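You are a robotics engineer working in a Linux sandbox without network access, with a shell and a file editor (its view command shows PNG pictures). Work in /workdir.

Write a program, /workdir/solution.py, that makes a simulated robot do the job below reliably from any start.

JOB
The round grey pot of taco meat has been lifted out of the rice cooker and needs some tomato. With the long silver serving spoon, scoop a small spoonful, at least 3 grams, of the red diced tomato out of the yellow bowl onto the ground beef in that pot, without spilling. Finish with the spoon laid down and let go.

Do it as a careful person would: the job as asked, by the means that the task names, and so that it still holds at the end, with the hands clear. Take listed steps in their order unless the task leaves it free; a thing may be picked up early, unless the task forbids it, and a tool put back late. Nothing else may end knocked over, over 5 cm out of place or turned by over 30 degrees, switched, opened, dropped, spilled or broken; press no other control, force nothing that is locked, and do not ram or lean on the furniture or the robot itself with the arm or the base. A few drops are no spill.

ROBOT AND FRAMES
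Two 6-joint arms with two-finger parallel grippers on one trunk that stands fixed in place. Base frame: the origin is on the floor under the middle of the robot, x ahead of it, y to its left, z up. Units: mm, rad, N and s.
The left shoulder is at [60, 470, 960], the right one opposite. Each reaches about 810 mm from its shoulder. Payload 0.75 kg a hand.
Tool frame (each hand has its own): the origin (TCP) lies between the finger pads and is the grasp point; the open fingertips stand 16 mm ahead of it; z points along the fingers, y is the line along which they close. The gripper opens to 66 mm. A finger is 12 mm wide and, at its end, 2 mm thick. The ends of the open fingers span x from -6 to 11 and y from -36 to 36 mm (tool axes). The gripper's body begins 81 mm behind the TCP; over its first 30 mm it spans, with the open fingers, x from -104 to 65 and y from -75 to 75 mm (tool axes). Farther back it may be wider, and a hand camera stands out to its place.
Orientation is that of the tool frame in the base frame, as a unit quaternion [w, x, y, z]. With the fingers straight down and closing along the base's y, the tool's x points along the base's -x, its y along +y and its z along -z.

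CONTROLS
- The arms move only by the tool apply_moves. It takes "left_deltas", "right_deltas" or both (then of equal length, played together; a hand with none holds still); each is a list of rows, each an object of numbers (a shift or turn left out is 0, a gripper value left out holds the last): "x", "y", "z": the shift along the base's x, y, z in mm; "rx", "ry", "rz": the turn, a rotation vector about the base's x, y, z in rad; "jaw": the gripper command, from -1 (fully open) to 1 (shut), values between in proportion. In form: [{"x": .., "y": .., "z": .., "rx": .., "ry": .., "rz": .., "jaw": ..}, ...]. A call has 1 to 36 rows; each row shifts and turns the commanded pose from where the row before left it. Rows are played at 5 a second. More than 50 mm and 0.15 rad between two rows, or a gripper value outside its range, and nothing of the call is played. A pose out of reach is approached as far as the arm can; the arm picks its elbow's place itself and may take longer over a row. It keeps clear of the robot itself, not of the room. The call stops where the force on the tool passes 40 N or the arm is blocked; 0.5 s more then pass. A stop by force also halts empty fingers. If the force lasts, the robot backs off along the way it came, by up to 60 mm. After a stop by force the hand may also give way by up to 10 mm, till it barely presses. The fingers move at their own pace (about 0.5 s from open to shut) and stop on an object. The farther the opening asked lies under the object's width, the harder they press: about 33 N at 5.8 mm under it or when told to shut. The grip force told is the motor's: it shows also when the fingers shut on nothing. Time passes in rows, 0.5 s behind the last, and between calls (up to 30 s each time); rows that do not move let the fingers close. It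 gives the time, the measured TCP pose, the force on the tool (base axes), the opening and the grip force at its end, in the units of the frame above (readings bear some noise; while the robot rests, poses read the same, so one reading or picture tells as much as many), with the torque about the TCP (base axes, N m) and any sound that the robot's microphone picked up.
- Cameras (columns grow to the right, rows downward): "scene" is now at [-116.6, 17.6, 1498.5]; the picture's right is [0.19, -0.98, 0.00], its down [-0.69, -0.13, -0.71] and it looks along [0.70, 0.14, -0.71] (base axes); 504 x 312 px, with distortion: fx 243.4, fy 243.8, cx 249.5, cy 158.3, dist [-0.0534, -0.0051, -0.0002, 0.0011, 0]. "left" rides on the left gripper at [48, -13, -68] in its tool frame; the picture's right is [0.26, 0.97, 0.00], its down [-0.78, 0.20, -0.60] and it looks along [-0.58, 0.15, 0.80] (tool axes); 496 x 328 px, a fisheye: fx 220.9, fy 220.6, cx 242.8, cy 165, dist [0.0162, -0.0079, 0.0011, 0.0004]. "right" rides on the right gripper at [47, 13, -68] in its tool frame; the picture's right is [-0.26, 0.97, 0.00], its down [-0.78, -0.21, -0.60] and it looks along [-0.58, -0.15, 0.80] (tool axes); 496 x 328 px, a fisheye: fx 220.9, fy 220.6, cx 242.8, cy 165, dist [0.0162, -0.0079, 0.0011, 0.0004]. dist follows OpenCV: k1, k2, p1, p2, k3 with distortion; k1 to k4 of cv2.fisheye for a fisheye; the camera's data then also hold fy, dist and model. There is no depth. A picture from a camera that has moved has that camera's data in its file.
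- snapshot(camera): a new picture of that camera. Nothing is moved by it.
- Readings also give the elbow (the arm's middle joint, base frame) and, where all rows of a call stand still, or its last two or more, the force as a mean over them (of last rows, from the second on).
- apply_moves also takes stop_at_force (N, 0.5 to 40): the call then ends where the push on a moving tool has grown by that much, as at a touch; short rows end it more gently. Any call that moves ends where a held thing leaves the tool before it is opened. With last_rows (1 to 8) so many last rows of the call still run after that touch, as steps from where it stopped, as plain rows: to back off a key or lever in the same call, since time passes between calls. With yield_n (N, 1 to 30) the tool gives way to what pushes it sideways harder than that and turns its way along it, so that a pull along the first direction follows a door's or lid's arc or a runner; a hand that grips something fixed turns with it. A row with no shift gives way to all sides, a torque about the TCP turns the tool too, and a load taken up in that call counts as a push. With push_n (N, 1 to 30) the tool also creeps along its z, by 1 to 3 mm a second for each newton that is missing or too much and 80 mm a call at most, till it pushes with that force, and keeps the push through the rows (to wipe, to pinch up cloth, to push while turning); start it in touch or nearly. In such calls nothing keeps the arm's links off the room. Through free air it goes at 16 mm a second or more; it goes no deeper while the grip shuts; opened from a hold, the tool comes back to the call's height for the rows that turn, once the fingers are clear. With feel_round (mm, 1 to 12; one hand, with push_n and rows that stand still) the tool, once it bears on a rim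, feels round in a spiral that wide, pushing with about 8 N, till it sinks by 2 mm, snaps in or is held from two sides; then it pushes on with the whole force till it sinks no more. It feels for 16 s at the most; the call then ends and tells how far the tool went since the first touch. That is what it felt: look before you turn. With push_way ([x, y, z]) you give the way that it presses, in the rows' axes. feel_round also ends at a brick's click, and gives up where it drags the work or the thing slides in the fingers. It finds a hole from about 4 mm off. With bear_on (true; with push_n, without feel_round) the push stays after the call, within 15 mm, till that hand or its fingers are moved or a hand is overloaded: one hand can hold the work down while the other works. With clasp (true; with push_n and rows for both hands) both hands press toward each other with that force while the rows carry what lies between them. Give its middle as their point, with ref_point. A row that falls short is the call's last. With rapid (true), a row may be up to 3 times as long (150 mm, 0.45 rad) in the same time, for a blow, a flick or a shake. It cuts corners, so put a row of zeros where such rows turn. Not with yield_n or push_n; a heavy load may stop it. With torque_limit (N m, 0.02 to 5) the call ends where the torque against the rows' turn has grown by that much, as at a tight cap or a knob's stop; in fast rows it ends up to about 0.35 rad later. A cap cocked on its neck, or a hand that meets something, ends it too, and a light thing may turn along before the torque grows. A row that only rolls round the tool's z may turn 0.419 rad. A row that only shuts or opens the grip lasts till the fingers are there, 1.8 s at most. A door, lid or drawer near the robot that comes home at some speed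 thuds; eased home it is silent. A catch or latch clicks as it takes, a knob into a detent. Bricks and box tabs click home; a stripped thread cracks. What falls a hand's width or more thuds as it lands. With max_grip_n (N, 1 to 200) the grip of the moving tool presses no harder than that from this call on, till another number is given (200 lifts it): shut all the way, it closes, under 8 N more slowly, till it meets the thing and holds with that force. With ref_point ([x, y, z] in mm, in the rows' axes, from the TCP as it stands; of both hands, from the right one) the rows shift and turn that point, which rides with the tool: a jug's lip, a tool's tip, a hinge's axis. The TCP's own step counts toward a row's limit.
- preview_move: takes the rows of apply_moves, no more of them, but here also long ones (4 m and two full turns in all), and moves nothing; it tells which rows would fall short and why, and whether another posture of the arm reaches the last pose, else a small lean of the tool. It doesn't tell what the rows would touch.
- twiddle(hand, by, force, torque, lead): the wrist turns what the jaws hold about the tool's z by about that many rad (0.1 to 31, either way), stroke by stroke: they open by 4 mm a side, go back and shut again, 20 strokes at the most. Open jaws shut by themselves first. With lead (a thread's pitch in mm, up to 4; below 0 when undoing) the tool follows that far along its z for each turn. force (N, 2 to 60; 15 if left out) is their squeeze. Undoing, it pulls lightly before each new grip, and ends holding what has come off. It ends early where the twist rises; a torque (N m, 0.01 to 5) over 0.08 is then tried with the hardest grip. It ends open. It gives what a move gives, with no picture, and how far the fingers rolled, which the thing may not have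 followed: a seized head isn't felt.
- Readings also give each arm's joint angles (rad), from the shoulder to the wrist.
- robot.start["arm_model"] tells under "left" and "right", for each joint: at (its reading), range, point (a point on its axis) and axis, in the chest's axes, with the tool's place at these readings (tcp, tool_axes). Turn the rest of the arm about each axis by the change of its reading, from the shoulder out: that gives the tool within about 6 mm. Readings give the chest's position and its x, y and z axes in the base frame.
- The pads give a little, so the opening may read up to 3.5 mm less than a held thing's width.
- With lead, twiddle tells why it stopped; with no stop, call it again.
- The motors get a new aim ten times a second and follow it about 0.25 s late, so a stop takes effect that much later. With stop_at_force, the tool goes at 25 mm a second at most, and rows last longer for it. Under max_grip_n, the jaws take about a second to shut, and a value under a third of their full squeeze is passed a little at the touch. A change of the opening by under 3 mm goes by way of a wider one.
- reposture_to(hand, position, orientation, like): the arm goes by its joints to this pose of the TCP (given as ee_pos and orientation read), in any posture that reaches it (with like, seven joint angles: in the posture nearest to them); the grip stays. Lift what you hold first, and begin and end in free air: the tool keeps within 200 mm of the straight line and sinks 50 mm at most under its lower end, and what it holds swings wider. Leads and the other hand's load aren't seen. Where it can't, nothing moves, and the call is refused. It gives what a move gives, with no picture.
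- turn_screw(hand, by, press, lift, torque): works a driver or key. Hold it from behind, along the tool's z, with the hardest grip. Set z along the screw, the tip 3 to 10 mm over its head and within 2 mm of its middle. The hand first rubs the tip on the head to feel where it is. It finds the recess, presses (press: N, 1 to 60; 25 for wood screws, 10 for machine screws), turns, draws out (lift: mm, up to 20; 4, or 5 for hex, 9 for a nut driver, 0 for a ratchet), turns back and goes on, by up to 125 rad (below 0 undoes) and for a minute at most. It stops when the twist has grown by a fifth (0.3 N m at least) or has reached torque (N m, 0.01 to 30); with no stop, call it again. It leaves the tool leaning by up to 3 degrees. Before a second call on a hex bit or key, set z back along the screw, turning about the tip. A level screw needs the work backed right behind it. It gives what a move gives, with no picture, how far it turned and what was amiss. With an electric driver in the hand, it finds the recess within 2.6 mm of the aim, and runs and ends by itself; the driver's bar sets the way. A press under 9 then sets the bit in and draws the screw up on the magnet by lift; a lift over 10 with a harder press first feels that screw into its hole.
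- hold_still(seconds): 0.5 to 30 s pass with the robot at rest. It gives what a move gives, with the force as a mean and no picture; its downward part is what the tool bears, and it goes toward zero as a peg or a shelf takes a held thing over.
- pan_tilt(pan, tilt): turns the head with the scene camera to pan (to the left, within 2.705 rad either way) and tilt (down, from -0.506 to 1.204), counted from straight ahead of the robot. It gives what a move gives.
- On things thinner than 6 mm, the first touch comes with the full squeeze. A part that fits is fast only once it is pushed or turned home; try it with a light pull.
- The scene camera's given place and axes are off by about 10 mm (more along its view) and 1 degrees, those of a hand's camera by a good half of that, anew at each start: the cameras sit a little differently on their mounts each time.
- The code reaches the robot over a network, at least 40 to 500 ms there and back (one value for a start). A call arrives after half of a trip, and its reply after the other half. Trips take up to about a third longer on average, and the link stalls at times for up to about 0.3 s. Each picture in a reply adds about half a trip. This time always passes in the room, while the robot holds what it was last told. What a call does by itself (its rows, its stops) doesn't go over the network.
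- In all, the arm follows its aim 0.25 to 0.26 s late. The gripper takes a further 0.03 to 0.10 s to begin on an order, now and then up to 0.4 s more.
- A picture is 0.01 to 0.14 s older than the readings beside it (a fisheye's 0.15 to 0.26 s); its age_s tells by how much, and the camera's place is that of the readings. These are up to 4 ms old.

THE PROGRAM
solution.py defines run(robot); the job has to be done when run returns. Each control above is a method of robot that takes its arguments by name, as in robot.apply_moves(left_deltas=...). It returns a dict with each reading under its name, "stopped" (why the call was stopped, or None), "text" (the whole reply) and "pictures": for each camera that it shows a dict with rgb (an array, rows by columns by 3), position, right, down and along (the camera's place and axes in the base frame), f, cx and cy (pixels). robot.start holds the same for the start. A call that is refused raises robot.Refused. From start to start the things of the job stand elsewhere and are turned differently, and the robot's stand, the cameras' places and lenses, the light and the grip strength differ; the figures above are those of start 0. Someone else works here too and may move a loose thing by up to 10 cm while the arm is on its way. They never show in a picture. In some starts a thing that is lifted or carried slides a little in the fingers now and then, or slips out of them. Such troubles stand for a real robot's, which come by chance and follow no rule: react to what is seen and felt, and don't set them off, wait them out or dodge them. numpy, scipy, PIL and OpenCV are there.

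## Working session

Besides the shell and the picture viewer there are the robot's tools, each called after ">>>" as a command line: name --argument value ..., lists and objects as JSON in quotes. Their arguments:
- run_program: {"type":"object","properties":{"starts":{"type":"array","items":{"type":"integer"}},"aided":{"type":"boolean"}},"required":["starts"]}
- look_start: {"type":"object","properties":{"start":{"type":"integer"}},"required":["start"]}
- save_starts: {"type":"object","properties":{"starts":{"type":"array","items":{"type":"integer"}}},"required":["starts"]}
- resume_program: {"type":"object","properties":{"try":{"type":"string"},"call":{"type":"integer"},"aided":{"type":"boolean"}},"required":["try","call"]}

Start 0 reads:
time_s: 0.0
left_ee_pos: [284.1, 59.5, 1128.6]
left_orientation: [-0.003, 0.001, 1.0, 0.005]
left_wrist_force: [0.2, -1.3, 1.3]
left_moment: [0.01, -0.03, 0.02]
left_opening: 66.0
left_grip_force: 0.0
left_joint angles: [1.072, 0.543, 0.0, 0.536, 0.002, 2.077, 1.068]
left_elbow: [158.9, 288.8, 1185.9]
right_ee_pos: [284.8, -210.5, 1165.8]
right_orientation: [-0.003, -0.001, 1.0, -0.003]
right_wrist_force: [0.3, 0.7, 0.3]
right_moment: [-0.05, 0.02, 0.01]
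right_opening: 66.0
right_grip_force: 0.0
right_joint angles: [0.857, 0.019, 0.0, 1.189, 0.002, 1.944, 0.855]
right_elbow: [103.0, -421.0, 1259.1]
chest position: [-0.0, 0.0, 959.9]
chest axes: [[1.0, -0.0002, 0.0], [0.0002, 1.0, 0.0], [0.0, 0.0, 1.0]]
head pan, tilt: [0.192, 0.784]
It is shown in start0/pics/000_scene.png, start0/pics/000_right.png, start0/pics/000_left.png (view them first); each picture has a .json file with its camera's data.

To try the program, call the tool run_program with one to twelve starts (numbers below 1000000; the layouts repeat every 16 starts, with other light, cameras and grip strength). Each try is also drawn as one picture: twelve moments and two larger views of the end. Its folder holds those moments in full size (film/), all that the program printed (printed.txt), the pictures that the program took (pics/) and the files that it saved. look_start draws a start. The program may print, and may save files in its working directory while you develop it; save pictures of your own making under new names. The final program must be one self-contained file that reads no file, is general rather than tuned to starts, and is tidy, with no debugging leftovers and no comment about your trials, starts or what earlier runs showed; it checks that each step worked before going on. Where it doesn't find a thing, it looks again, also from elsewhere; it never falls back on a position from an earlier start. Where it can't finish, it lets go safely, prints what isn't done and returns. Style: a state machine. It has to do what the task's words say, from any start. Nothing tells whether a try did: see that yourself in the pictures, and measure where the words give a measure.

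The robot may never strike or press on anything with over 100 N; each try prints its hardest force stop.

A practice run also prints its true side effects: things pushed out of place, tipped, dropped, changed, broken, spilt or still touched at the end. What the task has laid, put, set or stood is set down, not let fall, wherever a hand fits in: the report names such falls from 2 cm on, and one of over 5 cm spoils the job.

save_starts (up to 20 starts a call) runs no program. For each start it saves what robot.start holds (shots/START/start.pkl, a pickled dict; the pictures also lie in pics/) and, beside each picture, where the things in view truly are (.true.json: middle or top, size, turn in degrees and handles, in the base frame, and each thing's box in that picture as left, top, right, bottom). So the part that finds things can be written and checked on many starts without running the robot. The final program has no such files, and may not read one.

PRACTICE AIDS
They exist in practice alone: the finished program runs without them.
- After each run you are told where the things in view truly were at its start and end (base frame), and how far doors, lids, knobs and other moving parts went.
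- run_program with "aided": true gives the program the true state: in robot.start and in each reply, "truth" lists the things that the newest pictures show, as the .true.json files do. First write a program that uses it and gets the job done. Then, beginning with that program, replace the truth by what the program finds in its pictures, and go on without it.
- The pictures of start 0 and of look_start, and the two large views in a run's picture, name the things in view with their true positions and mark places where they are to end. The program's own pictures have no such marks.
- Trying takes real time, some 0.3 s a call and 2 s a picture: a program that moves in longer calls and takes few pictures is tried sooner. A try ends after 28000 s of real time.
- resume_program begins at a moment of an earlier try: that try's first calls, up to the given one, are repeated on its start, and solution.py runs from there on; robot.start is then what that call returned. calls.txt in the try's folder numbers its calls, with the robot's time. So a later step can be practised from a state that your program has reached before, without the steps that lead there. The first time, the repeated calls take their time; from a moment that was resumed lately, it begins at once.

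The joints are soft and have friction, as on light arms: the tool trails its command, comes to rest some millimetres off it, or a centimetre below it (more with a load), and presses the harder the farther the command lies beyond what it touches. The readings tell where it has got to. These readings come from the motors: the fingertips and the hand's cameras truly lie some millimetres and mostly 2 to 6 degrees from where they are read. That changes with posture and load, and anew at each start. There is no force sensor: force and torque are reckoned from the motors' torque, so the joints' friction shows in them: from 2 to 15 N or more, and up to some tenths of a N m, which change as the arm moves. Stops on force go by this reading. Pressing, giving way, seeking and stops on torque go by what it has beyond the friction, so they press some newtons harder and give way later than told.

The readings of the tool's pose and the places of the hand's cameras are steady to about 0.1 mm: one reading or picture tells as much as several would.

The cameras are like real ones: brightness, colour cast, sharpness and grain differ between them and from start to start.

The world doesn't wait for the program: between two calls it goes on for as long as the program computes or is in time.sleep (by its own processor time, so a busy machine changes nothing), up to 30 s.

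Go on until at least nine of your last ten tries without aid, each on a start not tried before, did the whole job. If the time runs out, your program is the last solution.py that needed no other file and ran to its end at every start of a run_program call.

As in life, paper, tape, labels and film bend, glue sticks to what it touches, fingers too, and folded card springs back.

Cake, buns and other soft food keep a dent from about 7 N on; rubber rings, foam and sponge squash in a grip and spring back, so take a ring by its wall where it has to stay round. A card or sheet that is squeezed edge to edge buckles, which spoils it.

```bash
cd /workdir && ls -laR . | head -50 && cat start0/pics/*.json; nproc; free -g; python3 -V; python3 -c "import cv2, scipy, numpy; print(cv2.__version__, scipy.__version__, numpy.__version__)"; pip list 2>/dev/null
```

```text
.:
total 16
drwxr-xr-x  4 agent agent 4096 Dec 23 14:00 .
drwxr-xr-x 22 root  root  4096 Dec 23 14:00 ..
drwxr-xr-x  2 agent agent 4096 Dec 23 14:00 pics
drwxr-xr-x  3 agent agent 4096 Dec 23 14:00 start0

./pics:
total 8
drwxr-xr-x 2 agent agent 4096 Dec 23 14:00 .
drwxr-xr-x 4 agent agent 4096 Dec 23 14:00 ..

./start0:
total 12
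drwxr-xr-x 3 agent agent 4096 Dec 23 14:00 .
drwxr-xr-x 4 agent agent 4096 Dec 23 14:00 ..
drwxr-xr-x 2 agent agent 4096 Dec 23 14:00 pics

./start0/pics:
total 752
drwxr-xr-x 2 agent agent   4096 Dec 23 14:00 .
drwxr-xr-x 3 agent agent   4096 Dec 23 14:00 ..
-rw-r--r-- 1 agent agent    268 Jan  1  1970 000_left.json
-rw-r--r-- 1 agent agent 245086 Jan  1  1970 000_left.png
-rw-r--r-- 1 agent agent    274 Jan  1  1970 000_right.json
-rw-r--r-- 1 agent agent 248401 Jan  1  1970 000_right.png
-rw-r--r-- 1 agent agent    274 Jan  1  1970 000_scene.json
-rw-r--r-- 1 agent agent 251476 Jan  1  1970 000_scene.png
{"position": [237.0, 46.0, 1197.1], "right": [-0.2535, 0.9673, 0.0119], "down": [0.7794, 0.197, 0.5948], "along": [0.5731, 0.16, -0.8037], "f": 220.9, "cx": 242.8, "cy": 165.0, "fy": 220.6, "dist": [0.0162, -0.0079, 0.0011, 0.0004], "model": "fisheye", "age_s": 0.208}{"position": [239.1, -197.7, 1233.9], "right": [0.2548, 0.9669, -0.0087], "down": [0.7795, -0.2001, 0.5935], "along": [0.5722, -0.158, -0.8048], "f": 220.9, "cx": 242.8, "cy": 165.0, "fy": 220.6, "dist": [0.0162, -0.0079, 0.0011, 0.0004], "model": "fisheye", "age_s": 0.218}{"position": [-116.6, 17.6, 1498.5], "right": [0.1906, -0.9817, 0.0], "down": [-0.6931, -0.1346, -0.7082], "along": [0.6952, 0.135, -0.706], "f": 243.4, "cx": 249.5, "cy": 158.3, "fy": 243.8, "dist": [-0.0534, -0.0051, -0.0002, 0.0011, 0], "model": "radial", "age_s": 0.032}2
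               total        used        free      shared  buff/cache   available
Mem:               3           0           3           0           0           3
Swap:              0           0           0
Python 3.13.15
4.12.0 1.16.1 2.3.5
```

View /workdir/start0/pics/000_scene.png

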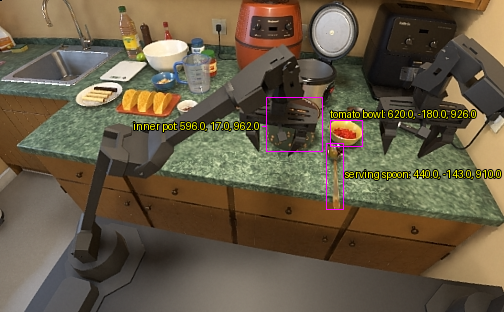

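View /workdir/start0/pics/000_right.png

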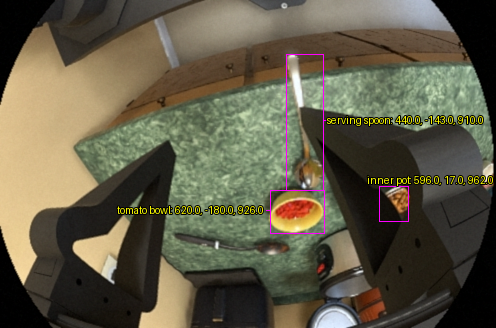

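View /workdir/start0/pics/000_left.png

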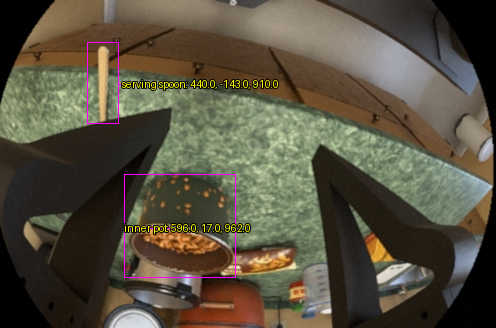

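>>> save_starts --starts '[0,1,2,3,4,5,6,7,8,9,10,11,12,13,14,15]'

```text
shots/0: start.pkl, pics/000_scene.true.json, pics/000_right.true.json, pics/000_left.true.json
shots/1: start.pkl, pics/000_scene.true.json, pics/000_right.true.json, pics/000_left.true.json
shots/2: start.pkl, pics/000_scene.true.json, pics/000_right.true.json, pics/000_left.true.json
shots/3: start.pkl, pics/000_scene.true.json, pics/000_right.true.json, pics/000_left.true.json
shots/4: start.pkl, pics/000_scene.true.json, pics/000_right.true.json, pics/000_left.true.json
shots/5: start.pkl, pics/000_scene.true.json, pics/000_right.true.json, pics/000_left.true.json
shots/6: start.pkl, pics/000_scene.true.json, pics/000_right.true.json, pics/000_left.true.json
shots/7: start.pkl, pics/000_scene.true.json, pics/000_right.true.json, pics/000_left.true.json
shots/8: start.pkl, pics/000_scene.true.json, pics/000_right.true.json, pics/000_left.true.json
shots/9: start.pkl, pics/000_scene.true.json, pics/000_right.true.json, pics/000_left.true.json
shots/10: start.pkl, pics/000_scene.true.json, pics/000_right.true.json, pics/000_left.true.json
shots/11: start.pkl, pics/000_scene.true.json, pics/000_right.true.json, pics/000_left.true.json
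shots/12: start.pkl, pics/000_scene.true.json, pics/000_right.true.json, pics/000_left.true.json
shots/13: start.pkl, pics/000_scene.true.json, pics/000_right.true.json, pics/000_left.true.json
shots/14: start.pkl, pics/000_scene.true.json, pics/000_right.true.json, pics/000_left.true.json
shots/15: start.pkl, pics/000_scene.true.json, pics/000_right.true.json, pics/000_left.true.json
```

>>> look_start --start 1

```text
time_s: 0.0
left_ee_pos: [396.7, 470.3, 1125.4]
left_orientation: [-0.005, 0.001, 1.0, -0.001]
left_wrist_force: [-0.2, 0.4, -0.5]
left_moment: [0.0, 0.04, 0.02]
left_opening: 66.1
left_grip_force: 0.1
left_joint angles: [-0.002, -0.045, 0.0, 1.407, 0.002, 1.794, -0.005]
left_elbow: [106.0, 470.0, 1262.0]
right_ee_pos: [304.9, -181.1, 1129.2]
right_orientation: [-0.003, -0.001, 1.0, -0.004]
right_wrist_force: [0.9, 0.9, 1.7]
right_moment: [-0.02, 0.01, -0.03]
right_opening: 66.1
right_grip_force: 0.1
right_joint angles: [0.869, 0.106, 0.0, 1.206, 0.0, 1.841, 0.866]
right_elbow: [119.0, -400.9, 1251.9]
chest position: [-0.0, -0.1, 960.0]
chest axes: [[1.0, -0.0002, 0.0], [0.0002, 1.0, 0.0], [0.0, 0.0, 1.0]]
head pan, tilt: [0.091, 0.787]
pictures: runs/002_start1/pics/000_scene.png, runs/002_start1/pics/000_right.png, runs/002_start1/pics/000_left.png
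```

```bash
cd /workdir && ls shots/0 shots/0/pics; for i in 0 1; do for c in scene right left; do cat shots/$i/pics/000_$c.true.json; echo; done; done; python3 -c "
import pickle
d=pickle.load(open('shots/0/start.pkl','rb'))
for k,v in d.items():
    if k=='pictures':
        for c,p in v.items(): print(c,{a:(b if a!='rgb' else b.shape) for a,b in p.items()})
    else: print(k,repr(v))
"
```

```text
shots/0:
pics
start.pkl

shots/0/pics:
000_left.json
000_left.png
000_left.true.json
000_right.json
000_right.png
000_right.true.json
000_scene.json
000_scene.png
000_scene.true.json
{"time_s": 0.0, "things": [{"name": "serving spoon", "centre": [440.0, -143.0, 910.0], "size": [268.0, 57.0, 21.0], "yaw": 0.0, "tilt": 0, "foot_top_z": [898.0, 922.0], "handles": [[402.0, -143.0, 909.0]], "box": [326, 143, 343, 209]}, {"name": "tomato bowl", "centre": [620.0, -180.0, 926.0], "size": [116.0, 113.0, 51.0], "yaw": -90.0, "tilt": 0, "foot_top_z": [900.0, 951.0], "box": [330, 120, 362, 146]}, {"name": "inner pot", "centre": [596.0, 17.0, 962.0], "size": [188.0, 188.0, 124.0], "yaw": 12.0, "tilt": 0, "foot_top_z": [900.0, 1023.0], "box": [266, 97, 322, 151]}]}
{"time_s": 0.0, "things": [{"name": "serving spoon", "centre": [440.0, -143.0, 910.0], "size": [268.0, 57.0, 21.0], "yaw": 0.0, "tilt": 0, "foot_top_z": [898.0, 922.0], "handles": [[402.0, -143.0, 909.0]], "box": [286, 54, 323, 190]}, {"name": "tomato bowl", "centre": [620.0, -180.0, 926.0], "size": [116.0, 113.0, 51.0], "yaw": -90.0, "tilt": 0, "foot_top_z": [900.0, 951.0], "box": [270, 190, 324, 233]}, {"name": "inner pot", "centre": [596.0, 17.0, 962.0], "size": [188.0, 188.0, 124.0], "yaw": 12.0, "tilt": 0, "foot_top_z": [900.0, 1023.0], "box": [379, 186, 408, 221]}]}
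{"time_s": 0.0, "things": [{"name": "serving spoon", "centre": [440.0, -143.0, 910.0], "size": [268.0, 57.0, 21.0], "yaw": 0.0, "tilt": 0, "foot_top_z": [898.0, 922.0], "handles": [[402.0, -143.0, 909.0]], "box": [87, 42, 118, 123]}, {"name": "tomato bowl", "centre": [620.0, -180.0, 926.0], "size": [116.0, 113.0, 51.0], "yaw": -90.0, "tilt": 0, "foot_top_z": [900.0, 951.0]}, {"name": "inner pot", "centre": [596.0, 17.0, 962.0], "size": [188.0, 188.0, 124.0], "yaw": 12.0, "tilt": 0, "foot_top_z": [900.0, 1023.0], "box": [124, 174, 235, 277]}]}
{"time_s": 0.0, "things": [{"name": "serving spoon", "centre": [340.0, -143.0, 910.0], "size": [268.0, 57.0, 21.0], "yaw": 0.0, "tilt": 0, "foot_top_z": [898.0, 922.0], "handles": [[302.0, -143.0, 909.0]], "box": [299, 163, 317, 241]}, {"name": "tomato bowl", "centre": [520.0, -180.0, 926.0], "size": [116.0, 113.0, 51.0], "yaw": -90.0, "tilt": 0, "foot_top_z": [900.0, 951.0], "box": [301, 138, 336, 166]}, {"name": "inner pot", "centre": [501.0, 8.0, 962.0], "size": [188.0, 188.0, 124.0], "yaw": -89.0, "tilt": 0, "foot_top_z": [900.0, 1023.0], "box": [235, 115, 295, 175]}, {"name": "small bowl", "centre": [570.0, 445.0, 920.0], "size": [84.0, 82.0, 41.0], "yaw": -90.0, "tilt": 0, "foot_top_z": [900.0, 941.0], "box": [137, 123, 160, 143]}, {"name": "taco shell", "centre": [602.0, 573.0, 932.0], "size": [128.0, 49.0, 54.0], "yaw": 4.0, "tilt": 0, "foot_top_z": [905.0, 959.0], "box": [111, 116, 134, 141]}, {"name": "taco shell", "centre": [602.0, 645.0, 932.0], "size": [128.0, 48.0, 54.0], "yaw": 1.0, "tilt": 0, "foot_top_z": [905.0, 959.0], "box": [93, 115, 115, 140]}, {"name": "taco platter", "centre": [602.0, 645.0, 907.0], "size": [250.0, 170.0, 14.0], "yaw": -89.0, "tilt": 0, "foot_top_z": [900.0, 914.0], "box": [69, 114, 143, 145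]}, {"name": "taco shell", "centre": [602.0, 717.0, 932.0], "size": [128.0, 48.0, 54.0], "yaw": -2.0, "tilt": 0, "foot_top_z": [905.0, 959.0], "box": [76, 114, 100, 139]}, {"name": "utensil drawer", "centre": [446.0, 406.0, 742.0], "handles": [[258.0, 406.0, 765.0]], "moves": "slides", "axis": [-1.0, 0.0, 0.0], "now": 0.0, "shut_open": [0.0, 340.0], "box": [82, 210, 202, 241]}, {"name": "measuring jug", "centre": [772.0, 491.0, 973.0], "size": [166.0, 120.0, 145.0], "yaw": 110.0, "tilt": 0, "foot_top_z": [900.0, 1045.0], "handles": [[747.0, 562.0, 988.0]], "box": [131, 70, 175, 114]}, {"name": "cook button", "centre": [710.0, -121.0, 963.0], "handles": [[709.0, -122.0, 963.0]], "moves": "slides", "axis": [0.59, 0.81, 0.0], "now": -0.0, "shut_open": [0.0, 2.0]}, {"name": "linen drawer", "centre": [446.0, -16.0, 742.0], "handles": [[258.0, -16.0, 765.0]], "moves": "slides", "axis": [-1.0, 0.0, 0.0], "now": 0.0, "shut_open": [0.0, 340.0], "box": [203, 223, 329, 252]}, {"name": "potato wedge bag", "centre": [708.0, 221.0, 920.0], "corners": [[830.0, 148.0, 922.0], [734.0, 361.0, 924.0], [586.0, 293.0, 930.0], [684.0, 81.0, 929.0]], "top_z": 947.0, "box": [183, 102, 245, 132]}, {"name": "lid release button", "centre": [685.0, 30.0, 1028.0], "handles": [[681.0, 33.0, 1028.0]], "moves": "slides", "axis": [0.82, -0.57, 0.0], "now": -0.0, "shut_open": [0.0, 4.0], "box": [256, 93, 266, 105]}, {"name": "cheese bowl", "centre": [760.0, 640.0, 926.0], "size": [116.0, 113.0, 51.0], "yaw": -90.0, "tilt": 0, "foot_top_z": [900.0, 951.0], "box": [114, 92, 137, 113]}]}
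{"time_s": 0.0, "things": [{"name": "serving spoon", "centre": [340.0, -143.0, 910.0], "size": [268.0, 57.0, 21.0], "yaw": 0.0, "tilt": 0, "foot_top_z": [898.0, 922.0], "handles": [[302.0, -143.0, 909.0]], "box": [250, -13, 315, 170]}, {"name": "tomato bowl", "centre": [520.0, -180.0, 926.0], "size": [116.0, 113.0, 51.0], "yaw": -90.0, "tilt": 0, "foot_top_z": [900.0, 951.0], "box": [249, 172, 322, 232]}, {"name": "inner pot", "centre": [501.0, 8.0, 962.0], "size": [188.0, 188.0, 124.0], "yaw": -89.0, "tilt": 0, "foot_top_z": [900.0, 1023.0], "box": [335, 146, 449, 251]}, {"name": "small bowl", "centre": [570.0, 445.0, 920.0], "size": [84.0, 82.0, 41.0], "yaw": -90.0, "tilt": 0, "foot_top_z": [900.0, 941.0]}, {"name": "taco shell", "centre": [602.0, 573.0, 932.0], "size": [128.0, 49.0, 54.0], "yaw": 4.0, "tilt": 0, "foot_top_z": [905.0, 959.0]}, {"name": "taco shell", "centre": [602.0, 645.0, 932.0], "size": [128.0, 48.0, 54.0], "yaw": 1.0, "tilt": 0, "foot_top_z": [905.0, 959.0]}, {"name": "taco platter", "centre": [602.0, 645.0, 907.0], "size": [250.0, 170.0, 14.0], "yaw": -89.0, "tilt": 0, "foot_top_z": [900.0, 914.0]}, {"name": "taco shell", "centre": [602.0, 717.0, 932.0], "size": [128.0, 48.0, 54.0], "yaw": -2.0, "tilt": 0, "foot_top_z": [905.0, 959.0]}, {"name": "utensil drawer", "centre": [446.0, 406.0, 742.0], "handles": [[258.0, 406.0, 765.0]], "moves": "slides", "axis": [-1.0, 0.0, 0.0], "now": 0.0, "shut_open": [0.0, 340.0]}, {"name": "measuring jug", "centre": [772.0, 491.0, 973.0], "size": [166.0, 120.0, 145.0], "yaw": 110.0, "tilt": 0, "foot_top_z": [900.0, 1045.0], "handles": [[747.0, 562.0, 988.0]], "box": [464, 199, 495, 248]}, {"name": "cook button", "centre": [710.0, -121.0, 963.0], "handles": [[709.0, -122.0, 963.0]], "moves": "slides", "axis": [0.59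, 0.81, 0.0], "now": -0.0, "shut_open": [0.0, 2.0], "box": [322, 259, 329, 268]}, {"name": "linen drawer", "centre": [446.0, -16.0, 742.0], "handles": [[258.0, -16.0, 765.0]], "moves": "slides", "axis": [-1.0, 0.0, 0.0], "now": 0.0, "shut_open": [0.0, 340.0]}, {"name": "potato wedge bag", "centre": [708.0, 221.0, 920.0], "corners": [[830.0, 148.0, 922.0], [734.0, 361.0, 924.0], [586.0, 293.0, 930.0], [684.0, 81.0, 929.0]], "top_z": 947.0, "box": [439, 201, 461, 220]}, {"name": "lid release button", "centre": [685.0, 30.0, 1028.0], "handles": [[681.0, 33.0, 1028.0]], "moves": "slides", "axis": [0.82, -0.57, 0.0], "now": -0.0, "shut_open": [0.0, 4.0], "box": [390, 255, 401, 270]}, {"name": "cheese bowl", "centre": [760.0, 640.0, 926.0], "size": [116.0, 113.0, 51.0], "yaw": -90.0, "tilt": 0, "foot_top_z": [900.0, 951.0]}]}
{"time_s": 0.0, "things": [{"name": "serving spoon", "centre": [340.0, -143.0, 910.0], "size": [268.0, 57.0, 21.0], "yaw": 0.0, "tilt": 0, "foot_top_z": [898.0, 922.0], "handles": [[302.0, -143.0, 909.0]]}, {"name": "tomato bowl", "centre": [520.0, -180.0, 926.0], "size": [116.0, 113.0, 51.0], "yaw": -90.0, "tilt": 0, "foot_top_z": [900.0, 951.0]}, {"name": "inner pot", "centre": [501.0, 8.0, 962.0], "size": [188.0, 188.0, 124.0], "yaw": -89.0, "tilt": 0, "foot_top_z": [900.0, 1023.0], "box": [-10, 28, 53, 151]}, {"name": "small bowl", "centre": [570.0, 445.0, 920.0], "size": [84.0, 82.0, 41.0], "yaw": -90.0, "tilt": 0, "foot_top_z": [900.0, 941.0], "box": [175, 147, 230, 197]}, {"name": "taco shell", "centre": [602.0, 573.0, 932.0], "size": [128.0, 49.0, 54.0], "yaw": 4.0, "tilt": 0, "foot_top_z": [905.0, 959.0], "box": [255, 162, 296, 225]}, {"name": "taco shell", "centre": [602.0, 645.0, 932.0], "size": [128.0, 48.0, 54.0], "yaw": 1.0, "tilt": 0, "foot_top_z":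 [905.0, 959.0], "box": [288, 175, 325, 230]}, {"name": "taco platter", "centre": [602.0, 645.0, 907.0], "size": [250.0, 170.0, 14.0], "yaw": -89.0, "tilt": 0, "foot_top_z": [900.0, 914.0], "box": [236, 150, 378, 235]}, {"name": "taco shell", "centre": [602.0, 717.0, 932.0], "size": [128.0, 48.0, 54.0], "yaw": -2.0, "tilt": 0, "foot_top_z": [905.0, 959.0], "box": [320, 212, 360, 231]}, {"name": "utensil drawer", "centre": [446.0, 406.0, 742.0], "handles": [[258.0, 406.0, 765.0]], "moves": "slides", "axis": [-1.0, 0.0, 0.0], "now": 0.0, "shut_open": [0.0, 340.0]}, {"name": "measuring jug", "centre": [772.0, 491.0, 973.0], "size": [166.0, 120.0, 145.0], "yaw": 110.0, "tilt": 0, "foot_top_z": [900.0, 1045.0], "handles": [[747.0, 562.0, 988.0]], "box": [153, 219, 249, 305]}, {"name": "cook button", "centre": [710.0, -121.0, 963.0], "handles": [[709.0, -122.0, 963.0]], "moves": "slides", "axis": [0.59, 0.81, 0.0], "now": -0.0, "shut_open": [0.0, 2.0]}, {"name": "linen drawer", "centre": [446.0, -16.0, 742.0], "handles": [[258.0, -16.0, 765.0]], "moves": "slides", "axis": [-1.0, 0.0, 0.0], "now": 0.0, "shut_open": [0.0, 340.0]}, {"name": "potato wedge bag", "centre": [708.0, 221.0, 920.0], "corners": [[830.0, 148.0, 922.0], [734.0, 361.0, 924.0], [586.0, 293.0, 930.0], [684.0, 81.0, 929.0]], "top_z": 947.0, "box": [137, 202, 154, 220]}, {"name": "lid release button", "centre": [685.0, 30.0, 1028.0], "handles": [[681.0, 33.0, 1028.0]], "moves": "slides", "axis": [0.82, -0.57, 0.0], "now": -0.0, "shut_open": [0.0, 4.0]}, {"name": "cheese bowl", "centre": [760.0, 640.0, 926.0], "size": [116.0, 113.0, 51.0], "yaw": -90.0, "tilt": 0, "foot_top_z": [900.0, 951.0], "box": [252, 232, 305, 271]}]}
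stopped None
text 'time_s: 0.0\nleft_ee_pos: [284.1, 59.5, 1128.6]\nleft_orientation: [-0.003, 0.001, 1.0, 0.005]\nleft_wrist_force: [0.2, -1.3, 1.3]\nleft_moment: [0.01, -0.03, 0.02]\nleft_opening: 66.0\nleft_grip_force: 0.0\nleft_joint angles: [1.072, 0.543, 0.0, 0.536, 0.002, 2.077, 1.068]\nleft_elbow: [158.9, 288.8, 1185.9]\nright_ee_pos: [284.8, -210.5, 1165.8]\nright_orientation: [-0.003, -0.001, 1.0, -0.003]\nright_wrist_force: [0.3, 0.7, 0.3]\nright_moment: [-0.05, 0.02, 0.01]\nright_opening: 66.0\nright_grip_force: 0.0\nright_joint angles: [0.857, 0.019, 0.0, 1.189, 0.002, 1.944, 0.855]\nright_elbow: [103.0, -421.0, 1259.1]\nchest position: [-0.0, 0.0, 959.9]\nchest axes: [[1.0, -0.0002, 0.0], [0.0002, 1.0, 0.0], [0.0, 0.0, 1.0]]\nhead pan, tilt: [0.192, 0.784]'
time_s 0.0
left_ee_pos [284.1, 59.5, 1128.6]
left_orientation [-0.003, 0.001, 1.0, 0.005]
left_wrist_force [0.2, -1.3, 1.3]
left_moment [0.01, -0.03, 0.02]
left_opening 66.0
left_grip_force 0.0
left_joint angles [1.072, 0.543, 0.0, 0.536, 0.002, 2.077, 1.068]
left_elbow [158.9, 288.8, 1185.9]
right_ee_pos [284.8, -210.5, 1165.8]
right_orientation [-0.003, -0.001, 1.0, -0.003]
right_wrist_force [0.3, 0.7, 0.3]
right_moment [-0.05, 0.02, 0.01]
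right_opening 66.0
right_grip_force 0.0
right_joint angles [0.857, 0.019, 0.0, 1.189, 0.002, 1.944, 0.855]
right_elbow [103.0, -421.0, 1259.1]
chest position [-0.0, 0.0, 959.9]
chest axes [[1.0, -0.0002, 0.0], [0.0002, 1.0, 0.0], [0.0, 0.0, 1.0]]
head pan, tilt [0.192, 0.784]
scene {'position': array([-116.6,   17.6, 1498.5]), 'right': array([ 0.1906, -0.9817,  0.    ]), 'down': array([-0.6931, -0.1346, -0.7082]), 'along': array([ 0.6952,  0.135 , -0.706 ]), 'f': 243.4, 'cx': 249.5, 'cy': 158.3, 'fy': 243.8, 'dist': array([-0.0534, -0.0051, -0.0002,  0.0011,  0.    ]), 'model': 'radial', 'age_s': 0.032, 'rgb': (312, 504, 3)}
right {'position': array([ 239.1, -197.7, 1233.9]), 'right': array([ 0.2548,  0.9669, -0.0087]), 'down': array([ 0.7795, -0.2001,  0.5935]), 'along': array([ 0.5722, -0.158 , -0.8048]), 'f': 220.9, 'cx': 242.8, 'cy': 165.0, 'fy': 220.6, 'dist': array([ 0.0162, -0.0079,  0.0011,  0.0004]), 'model': 'fisheye', 'age_s': 0.218, 'rgb': (328, 496, 3)}
left {'position': array([ 237. ,   46. , 1197.1]), 'right': array([-0.2535,  0.9673,  0.0119]), 'down': array([0.7794, 0.197 , 0.5948]), 'along': array([ 0.5731,  0.16  , -0.8037]), 'f': 220.9, 'cx': 242.8, 'cy': 165.0, 'fy': 220.6, 'dist': array([ 0.0162, -0.0079,  0.0011,  0.0004]), 'model': 'fisheye', 'age_s': 0.208, 'rgb': (328, 496, 3)}
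arm_model {'left': {'at': [1.07093, 0.54262, 0.0, 0.53512, 0.00087, 2.07642, 1.06814], 'range': [[-3.05433, 3.05433], [-1.81514, 1.22173], [0.0, 0.0], [0.03491, 3.10669], [-3.05433, 3.05433], [-1.8326, 2.19911], [-3.05433, 3.05433]], 'point': [[60.0, 470.0, -48.1], [60.0, 470.0, 0.0], [60.0, 470.0, 0.0], [158.7, 289.3, 226.2], [243.1, 134.7, 320.8], [285.4, 57.4, 368.2], [284.6, 58.5, 263.4]], 'axis': [[0.0, 0.0, -1.0], [0.8776, 0.4793, 0.0], [0.0, 0.0, 0.0], [0.8776, 0.4793, 0.0], [-0.4222, 0.7731, -0.4734], [0.8779, 0.4789, -0.0008], [0.0067, -0.0106, 0.9999]], 'slides': [False, False, False, False, False, False, False], 'tcp': [284.1, 59.5, 168.5], 'tool_axes': [[-1.0, 0.0024, 0.006], [0.0025, 0.9999, 0.0106], [-0.0059, 0.0106, -0.9999]]}, 'right': {'at': [0.85678, 0.01885, 0.0, 1.18839, 0.00087, 1.94499, 0.85504], 'range': [[-3.05433, 3.05433], [-1.81514, 1.22173], [0.0, 0.0], [0.03491, 3.10669], [-3.05433, 3.05433], [-1.8326, 2.19911], [-3.05433, 3.05433]], 'point': [[60.0, -470.0, -48.0], [60.0, -470.0, 0.0], [60.0, -470.0, 0.0], [102.7, -420.7, 298.8], [225.1, -279.4, 369.9], [286.4, -208.8, 405.5], [285.5, -209.6, 300.7]], 'axis': [[0.0, 0.0, 1.0], [-0.7557, 0.6549, 0.0], [0.0, 0.0, 0.0], [-0.7557, 0.6549, 0.0], [0.6121, 0.7063, 0.3555], [-0.7559, 0.6547, 0.0008], [-0.0077, -0.0077, -0.9999]], 'slides': [False, False, False, False, False, False, False], 'tcp': [284.9, -210.3, 205.7], 'tool_axes': [[-1.0, -0.0013, 0.007], [-0.0013, 1.0, -0.0076], [-0.0069, -0.0077, -0.9999]]}}
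```

```bash
cd /workdir && mkdir -p my && python3 -c "
import pickle,numpy as np,cv2
for c in ['scene','right','left']:
  for h in range(2):
    ims=[pickle.load(open(f'shots/{i}/start.pkl','rb'))['pictures'][c]['rgb'].copy() for i in range(h*8,h*8+8)]
    for i,im in enumerate(ims): cv2.putText(im,str(h*8+i),(5,20),0,0.7,(255,255,0),2)
    ims.append(ims[0]*0)
    m=np.vstack([np.hstack(ims[r*3:r*3+3]) for r in range(3)])
    cv2.imwrite(f'my/all_{c}_{h}.png',m[...,::-1])
"
```

```text
(no output)
```

View /workdir/my/all_scene_0.png

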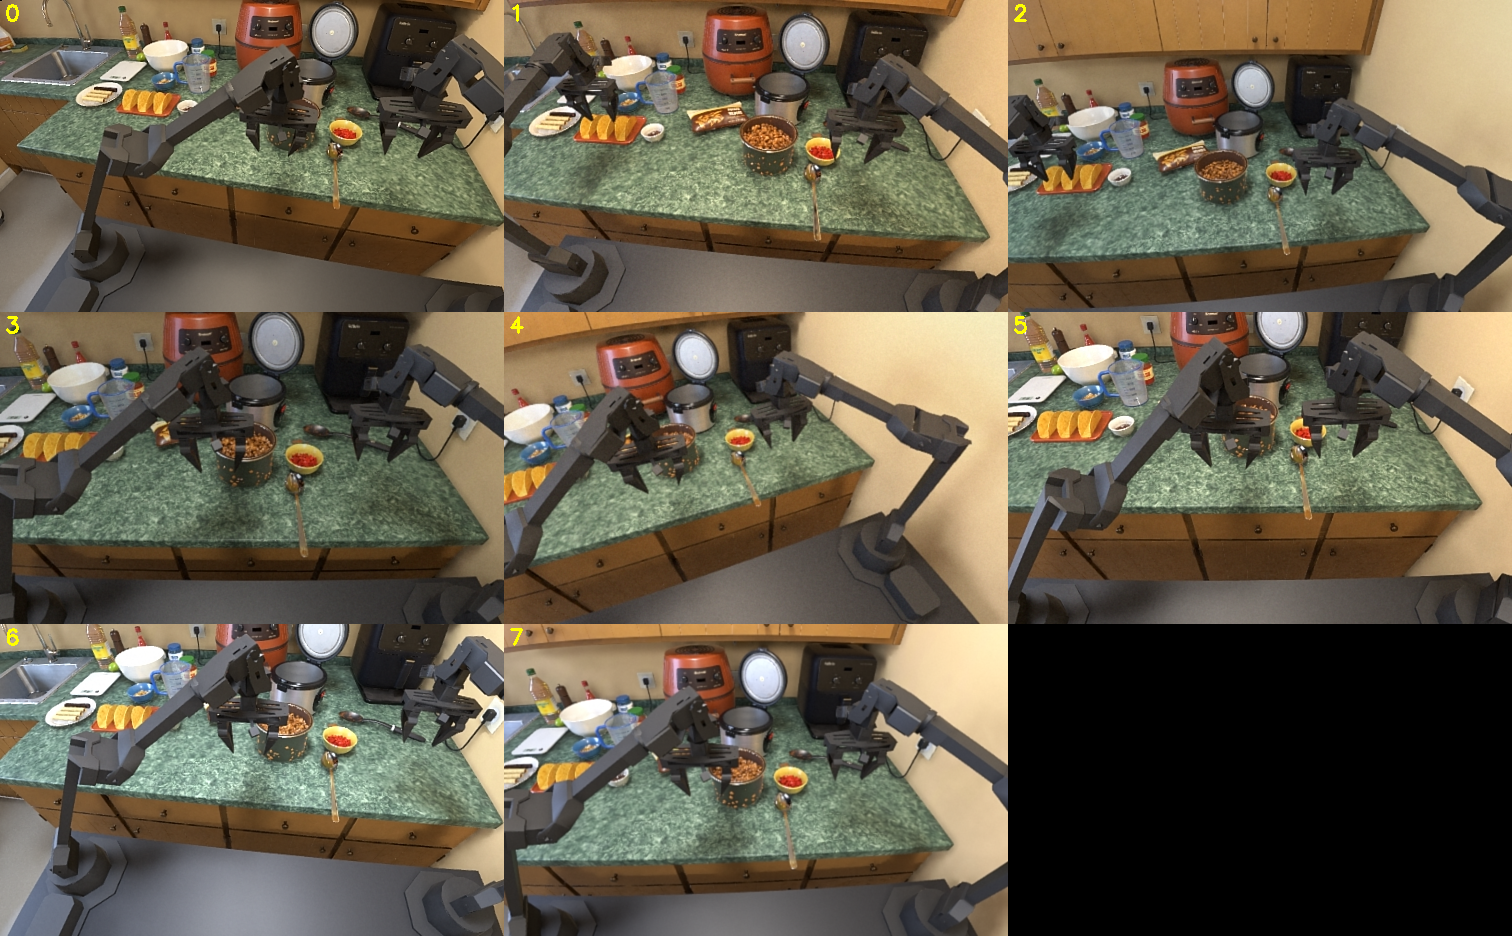

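View /workdir/my/all_scene_1.png

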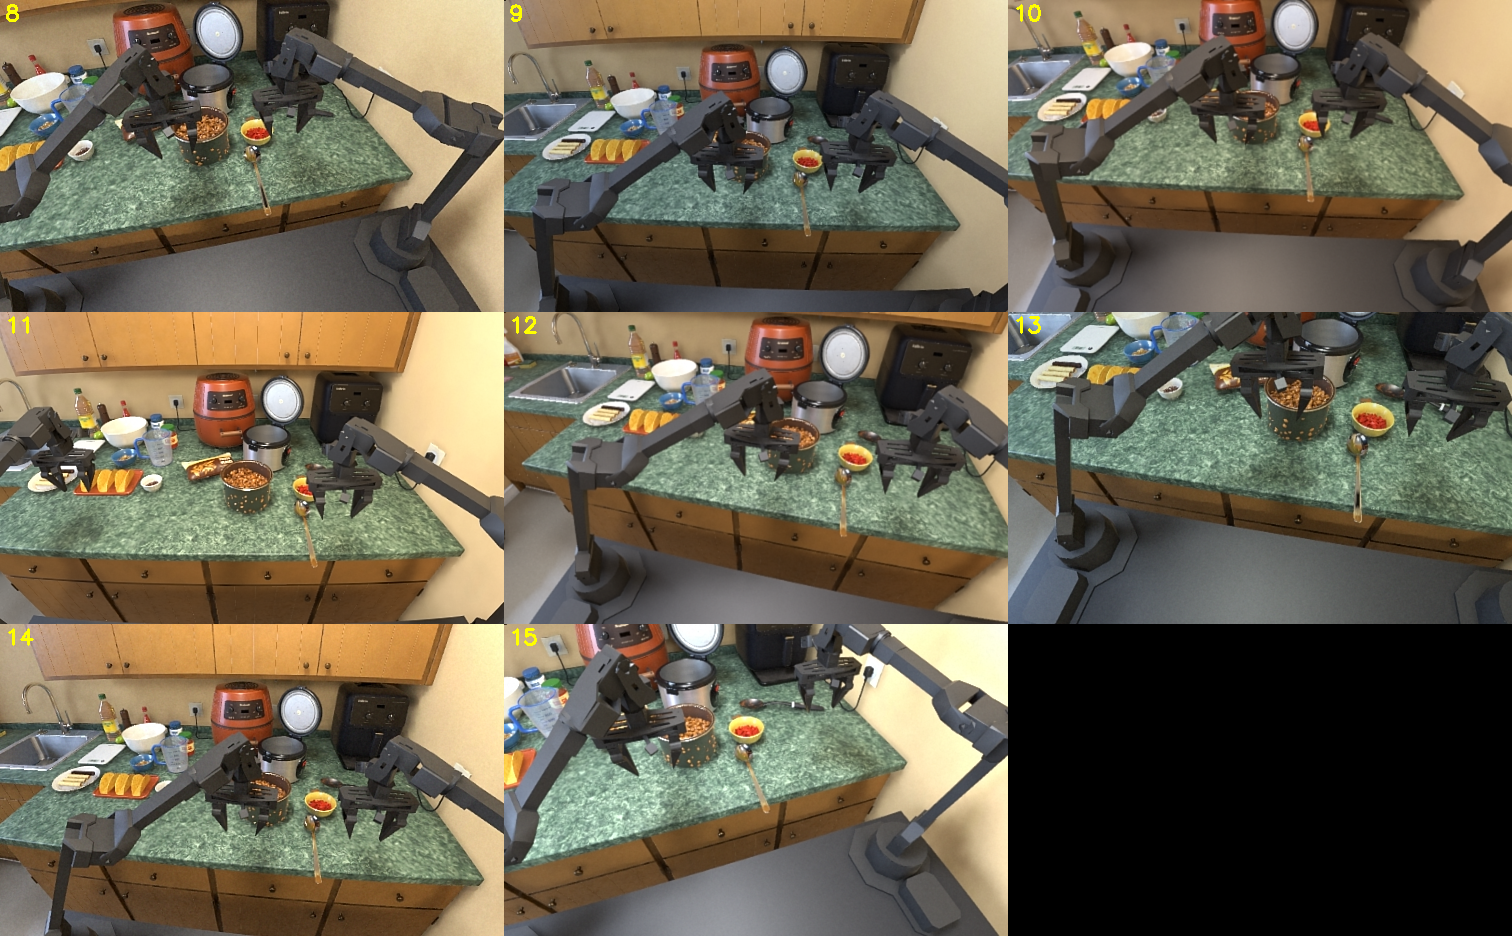

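```bash
cd /workdir && python3 -c "
import pickle,json
for i in range(16):
    d=pickle.load(open(f'shots/{i}/start.pkl','rb'))
    t=json.load(open(f'shots/{i}/pics/000_scene.true.json'))['things']
    g={x['name']:x for x in t}
    print(i,[ (g[n]['centre'],g[n]['yaw'],g[n]['size']) for n in ['serving spoon','tomato bowl','inner pot']])
    p=d['pictures']['scene']
    print('    ',d['left_ee_pos'],d['right_ee_pos'],d['head pan, tilt'],p['position'],p['f'],p['rgb'].shape,d['pictures']['right']['f'],d['pictures']['right']['rgb'].shape,d['chest position'])
names=set()
for i in range(16):
    for c in ['scene','left','right']:
        for x in json.load(open(f'shots/{i}/pics/000_{c}.true.json'))['things']: names.add(x['name'])
print(names)
"
```

```text
0 [([440.0, -143.0, 910.0], 0.0, [268.0, 57.0, 21.0]), ([620.0, -180.0, 926.0], -90.0, [116.0, 113.0, 51.0]), ([596.0, 17.0, 962.0], 12.0, [188.0, 188.0, 124.0])]
     [284.1, 59.5, 1128.6] [284.8, -210.5, 1165.8] [0.192, 0.784] [-116.6   17.6 1498.5] 243.4 (312, 504, 3) 220.9 (328, 496, 3) [-0.0, 0.0, 959.9]
1 [([340.0, -143.0, 910.0], 0.0, [268.0, 57.0, 21.0]), ([520.0, -180.0, 926.0], -90.0, [116.0, 113.0, 51.0]), ([501.0, 8.0, 962.0], -89.0, [188.0, 188.0, 124.0])]
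     [396.7, 470.3, 1125.4] [304.9, -181.1, 1129.2] [0.091, 0.787] [-115.5    8.4 1498.1] 241.0 (312, 504, 3) 220.9 (328, 496, 3) [-0.0, -0.1, 960.0]
2 [([390.0, -143.0, 910.0], 0.0, [268.0, 57.0, 21.0]), ([570.0, -180.0, 926.0], -90.0, [116.0, 113.0, 51.0]), ([545.0, 43.0, 962.0], 5.0, [188.0, 188.0, 124.0])]
     [396.6, 470.0, 1126.9] [287.5, -207.7, 1129.6] [-0.119, 0.621] [-107.7  -11.8 1514.1] 231.9 (312, 504, 3) 220.9 (328, 496, 3) [-0.1, 0.0, 960.0]
3 [([340.0, -143.0, 910.0], 0.0, [268.0, 57.0, 21.0]), ([520.0, -180.0, 926.0], -90.0, [116.0, 113.0, 51.0]), ([506.0, 5.0, 962.0], 175.0, [188.0, 188.0, 124.0])]
     [285.3, 57.4, 1127.1] [319.1, -271.3, 1129.6] [-0.01, 0.792] [-1.1540e+02 -9.0000e-01  1.4977e+03] 275.4 (312, 504, 3) 220.9 (328, 496, 3) [0.2, -0.0, 960.0]
4 [([440.0, -193.0, 910.0], 0.0, [268.0, 57.0, 21.0]), ([620.0, -230.0, 926.0], -90.0, [116.0, 113.0, 51.0]), ([612.0, 31.0, 962.0], 178.0, [188.0, 188.0, 124.0])]
     [284.9, 57.8, 1127.7] [325.0, -263.1, 1129.8] [-0.339, 0.745] [-118.2  -31.4 1502.1] 233.4 (312, 504, 3) 220.9 (328, 496, 3) [-0.0, 0.1, 960.1]
5 [([440.0, -143.0, 910.0], 0.0, [268.0, 57.0, 21.0]), ([620.0, -180.0, 926.0], -90.0, [116.0, 113.0, 51.0]), ([612.0, 15.0, 962.0], 178.0, [188.0, 188.0, 124.0])]
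     [289.4, 43.2, 1128.3] [312.3, -167.5, 1129.2] [-0.016, 0.794] [-1.1550e+02 -1.4000e+00  1.4976e+03] 273.5 (312, 504, 3) 220.9 (328, 496, 3) [-0.2, 0.1, 960.1]
6 [([390.0, -193.0, 910.0], 0.0, [268.0, 57.0, 21.0]), ([570.0, -230.0, 926.0], -90.0, [116.0, 113.0, 51.0]), ([550.0, -30.0, 962.0], 172.0, [188.0, 188.0, 124.0])]
     [285.1, 55.8, 1127.6] [357.7, -340.1, 1130.4] [0.096, 0.867] [-120.4    8.4 1491.1] 244.6 (312, 504, 3) 220.9 (328, 496, 3) [-0.1, 0.0, 960.1]
7 [([340.0, -143.0, 910.0], 0.0, [268.0, 57.0, 21.0]), ([520.0, -180.0, 926.0], -90.0, [116.0, 113.0, 51.0]), ([506.0, 5.0, 962.0], 93.0, [188.0, 188.0, 124.0])]
     [281.1, 73.0, 1128.9] [322.2, -267.1, 1130.1] [-0.073, 0.744] [-113.    -6.9 1502.4] 238.7 (312, 504, 3) 220.9 (328, 496, 3) [0.0, -0.1, 960.1]
8 [([340.0, -143.0, 910.0], 0.0, [268.0, 57.0, 21.0]), ([520.0, -180.0, 926.0], -90.0, [116.0, 113.0, 51.0]), ([507.0, 12.0, 962.0], 179.0, [188.0, 188.0, 124.0])]
     [283.7, 63.0, 1127.7] [296.2, -194.7, 1129.6] [-0.201, 0.813] [-118.4  -18.1 1495.9] 238.3 (312, 504, 3) 220.9 (328, 496, 3) [-0.1, 0.0, 960.2]
9 [([440.0, -143.0, 910.0], 0.0, [268.0, 57.0, 21.0]), ([620.0, -180.0, 926.0], -90.0, [116.0, 113.0, 51.0]), ([604.0, 61.0, 962.0], 86.0, [188.0, 188.0, 124.0])]
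     [281.3, 74.1, 1127.5] [293.6, -198.1, 1129.9] [0.03, 0.661] [-108.8    2.9 1510.3] 230.8 (312, 504, 3) 220.9 (328, 496, 3) [0.0, -0.1, 960.1]
10 [([390.0, -143.0, 910.0], 0.0, [268.0, 57.0, 21.0]), ([570.0, -180.0, 926.0], -90.0, [116.0, 113.0, 51.0]), ([564.0, 47.0, 962.0], 180.0, [188.0, 188.0, 124.0])]
     [277.8, 83.6, 1128.4] [308.9, -173.4, 1129.5] [0.033, 0.827] [-117.6    3.  1494.5] 228.3 (312, 504, 3) 220.9 (328, 496, 3) [0.1, 0.2, 959.9]
11 [([440.0, -193.0, 910.0], 0.0, [268.0, 57.0, 21.0]), ([620.0, -230.0, 926.0], -90.0, [116.0, 113.0, 51.0]), ([602.0, 6.0, 962.0], -84.0, [188.0, 188.0, 124.0])]
     [396.6, 470.3, 1123.7] [294.2, -197.6, 1129.5] [0.005, 0.581] [-1.0540e+02  5.0000e-01  1.5181e+03] 236.9 (312, 504, 3) 220.9 (328, 496, 3) [0.1, -0.0, 959.9]
12 [([440.0, -143.0, 910.0], 0.0, [268.0, 57.0, 21.0]), ([620.0, -180.0, 926.0], -90.0, [116.0, 113.0, 51.0]), ([598.0, 48.0, 962.0], -173.0, [188.0, 188.0, 124.0])]
     [276.7, 89.0, 1129.1] [287.9, -206.4, 1130.2] [0.222, 0.764] [-116.1   20.5 1500.4] 255.2 (312, 504, 3) 220.9 (328, 496, 3) [0.1, 0.1, 960.0]
13 [([340.0, -143.0, 910.0], 0.0, [268.0, 57.0, 21.0]), ([520.0, -180.0, 926.0], -90.0, [116.0, 113.0, 51.0]), ([510.0, 31.0, 962.0], 89.0, [188.0, 188.0, 124.0])]
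     [284.8, 58.8, 1130.7] [278.5, -218.7, 1129.7] [0.201, 0.925] [-125.4   16.6 1486.2] 283.1 (312, 504, 3) 220.9 (328, 496, 3) [-0.2, 0.0, 960.0]
14 [([440.0, -143.0, 910.0], 0.0, [268.0, 57.0, 21.0]), ([620.0, -180.0, 926.0], -90.0, [116.0, 113.0, 51.0]), ([596.0, 29.0, 962.0], -80.0, [188.0, 188.0, 124.0])]
     [282.9, 65.2, 1128.2] [290.5, -202.9, 1129.6] [0.105, 0.6] [-106.7   10.6 1516.3] 244.3 (312, 504, 3) 220.9 (328, 496, 3) [-0.1, 0.1, 959.9]
15 [([390.0, -193.0, 910.0], 0.0, [268.0, 57.0, 21.0]), ([570.0, -230.0, 926.0], -90.0, [116.0, 113.0, 51.0]), ([561.0, -33.0, 962.0], 2.0, [188.0, 188.0, 124.0])]
     [286.5, 49.1, 1127.3] [374.0, -366.8, 1129.6] [-0.305, 0.857] [-123.4  -26.3 1491.9] 262.9 (312, 504, 3) 220.9 (328, 496, 3) [0.0, 0.0, 959.9]
{'taco shell', 'linen drawer', 'packet drawer', 'taco platter', 'potato wedge bag', 'tomato bowl', 'measuring jug', 'cooking spoon', 'cook button', 'serving spoon', 'small bowl', 'inner pot', 'cheese bowl', 'black air fryer plug', 'lid release button', 'utensil drawer'}
```

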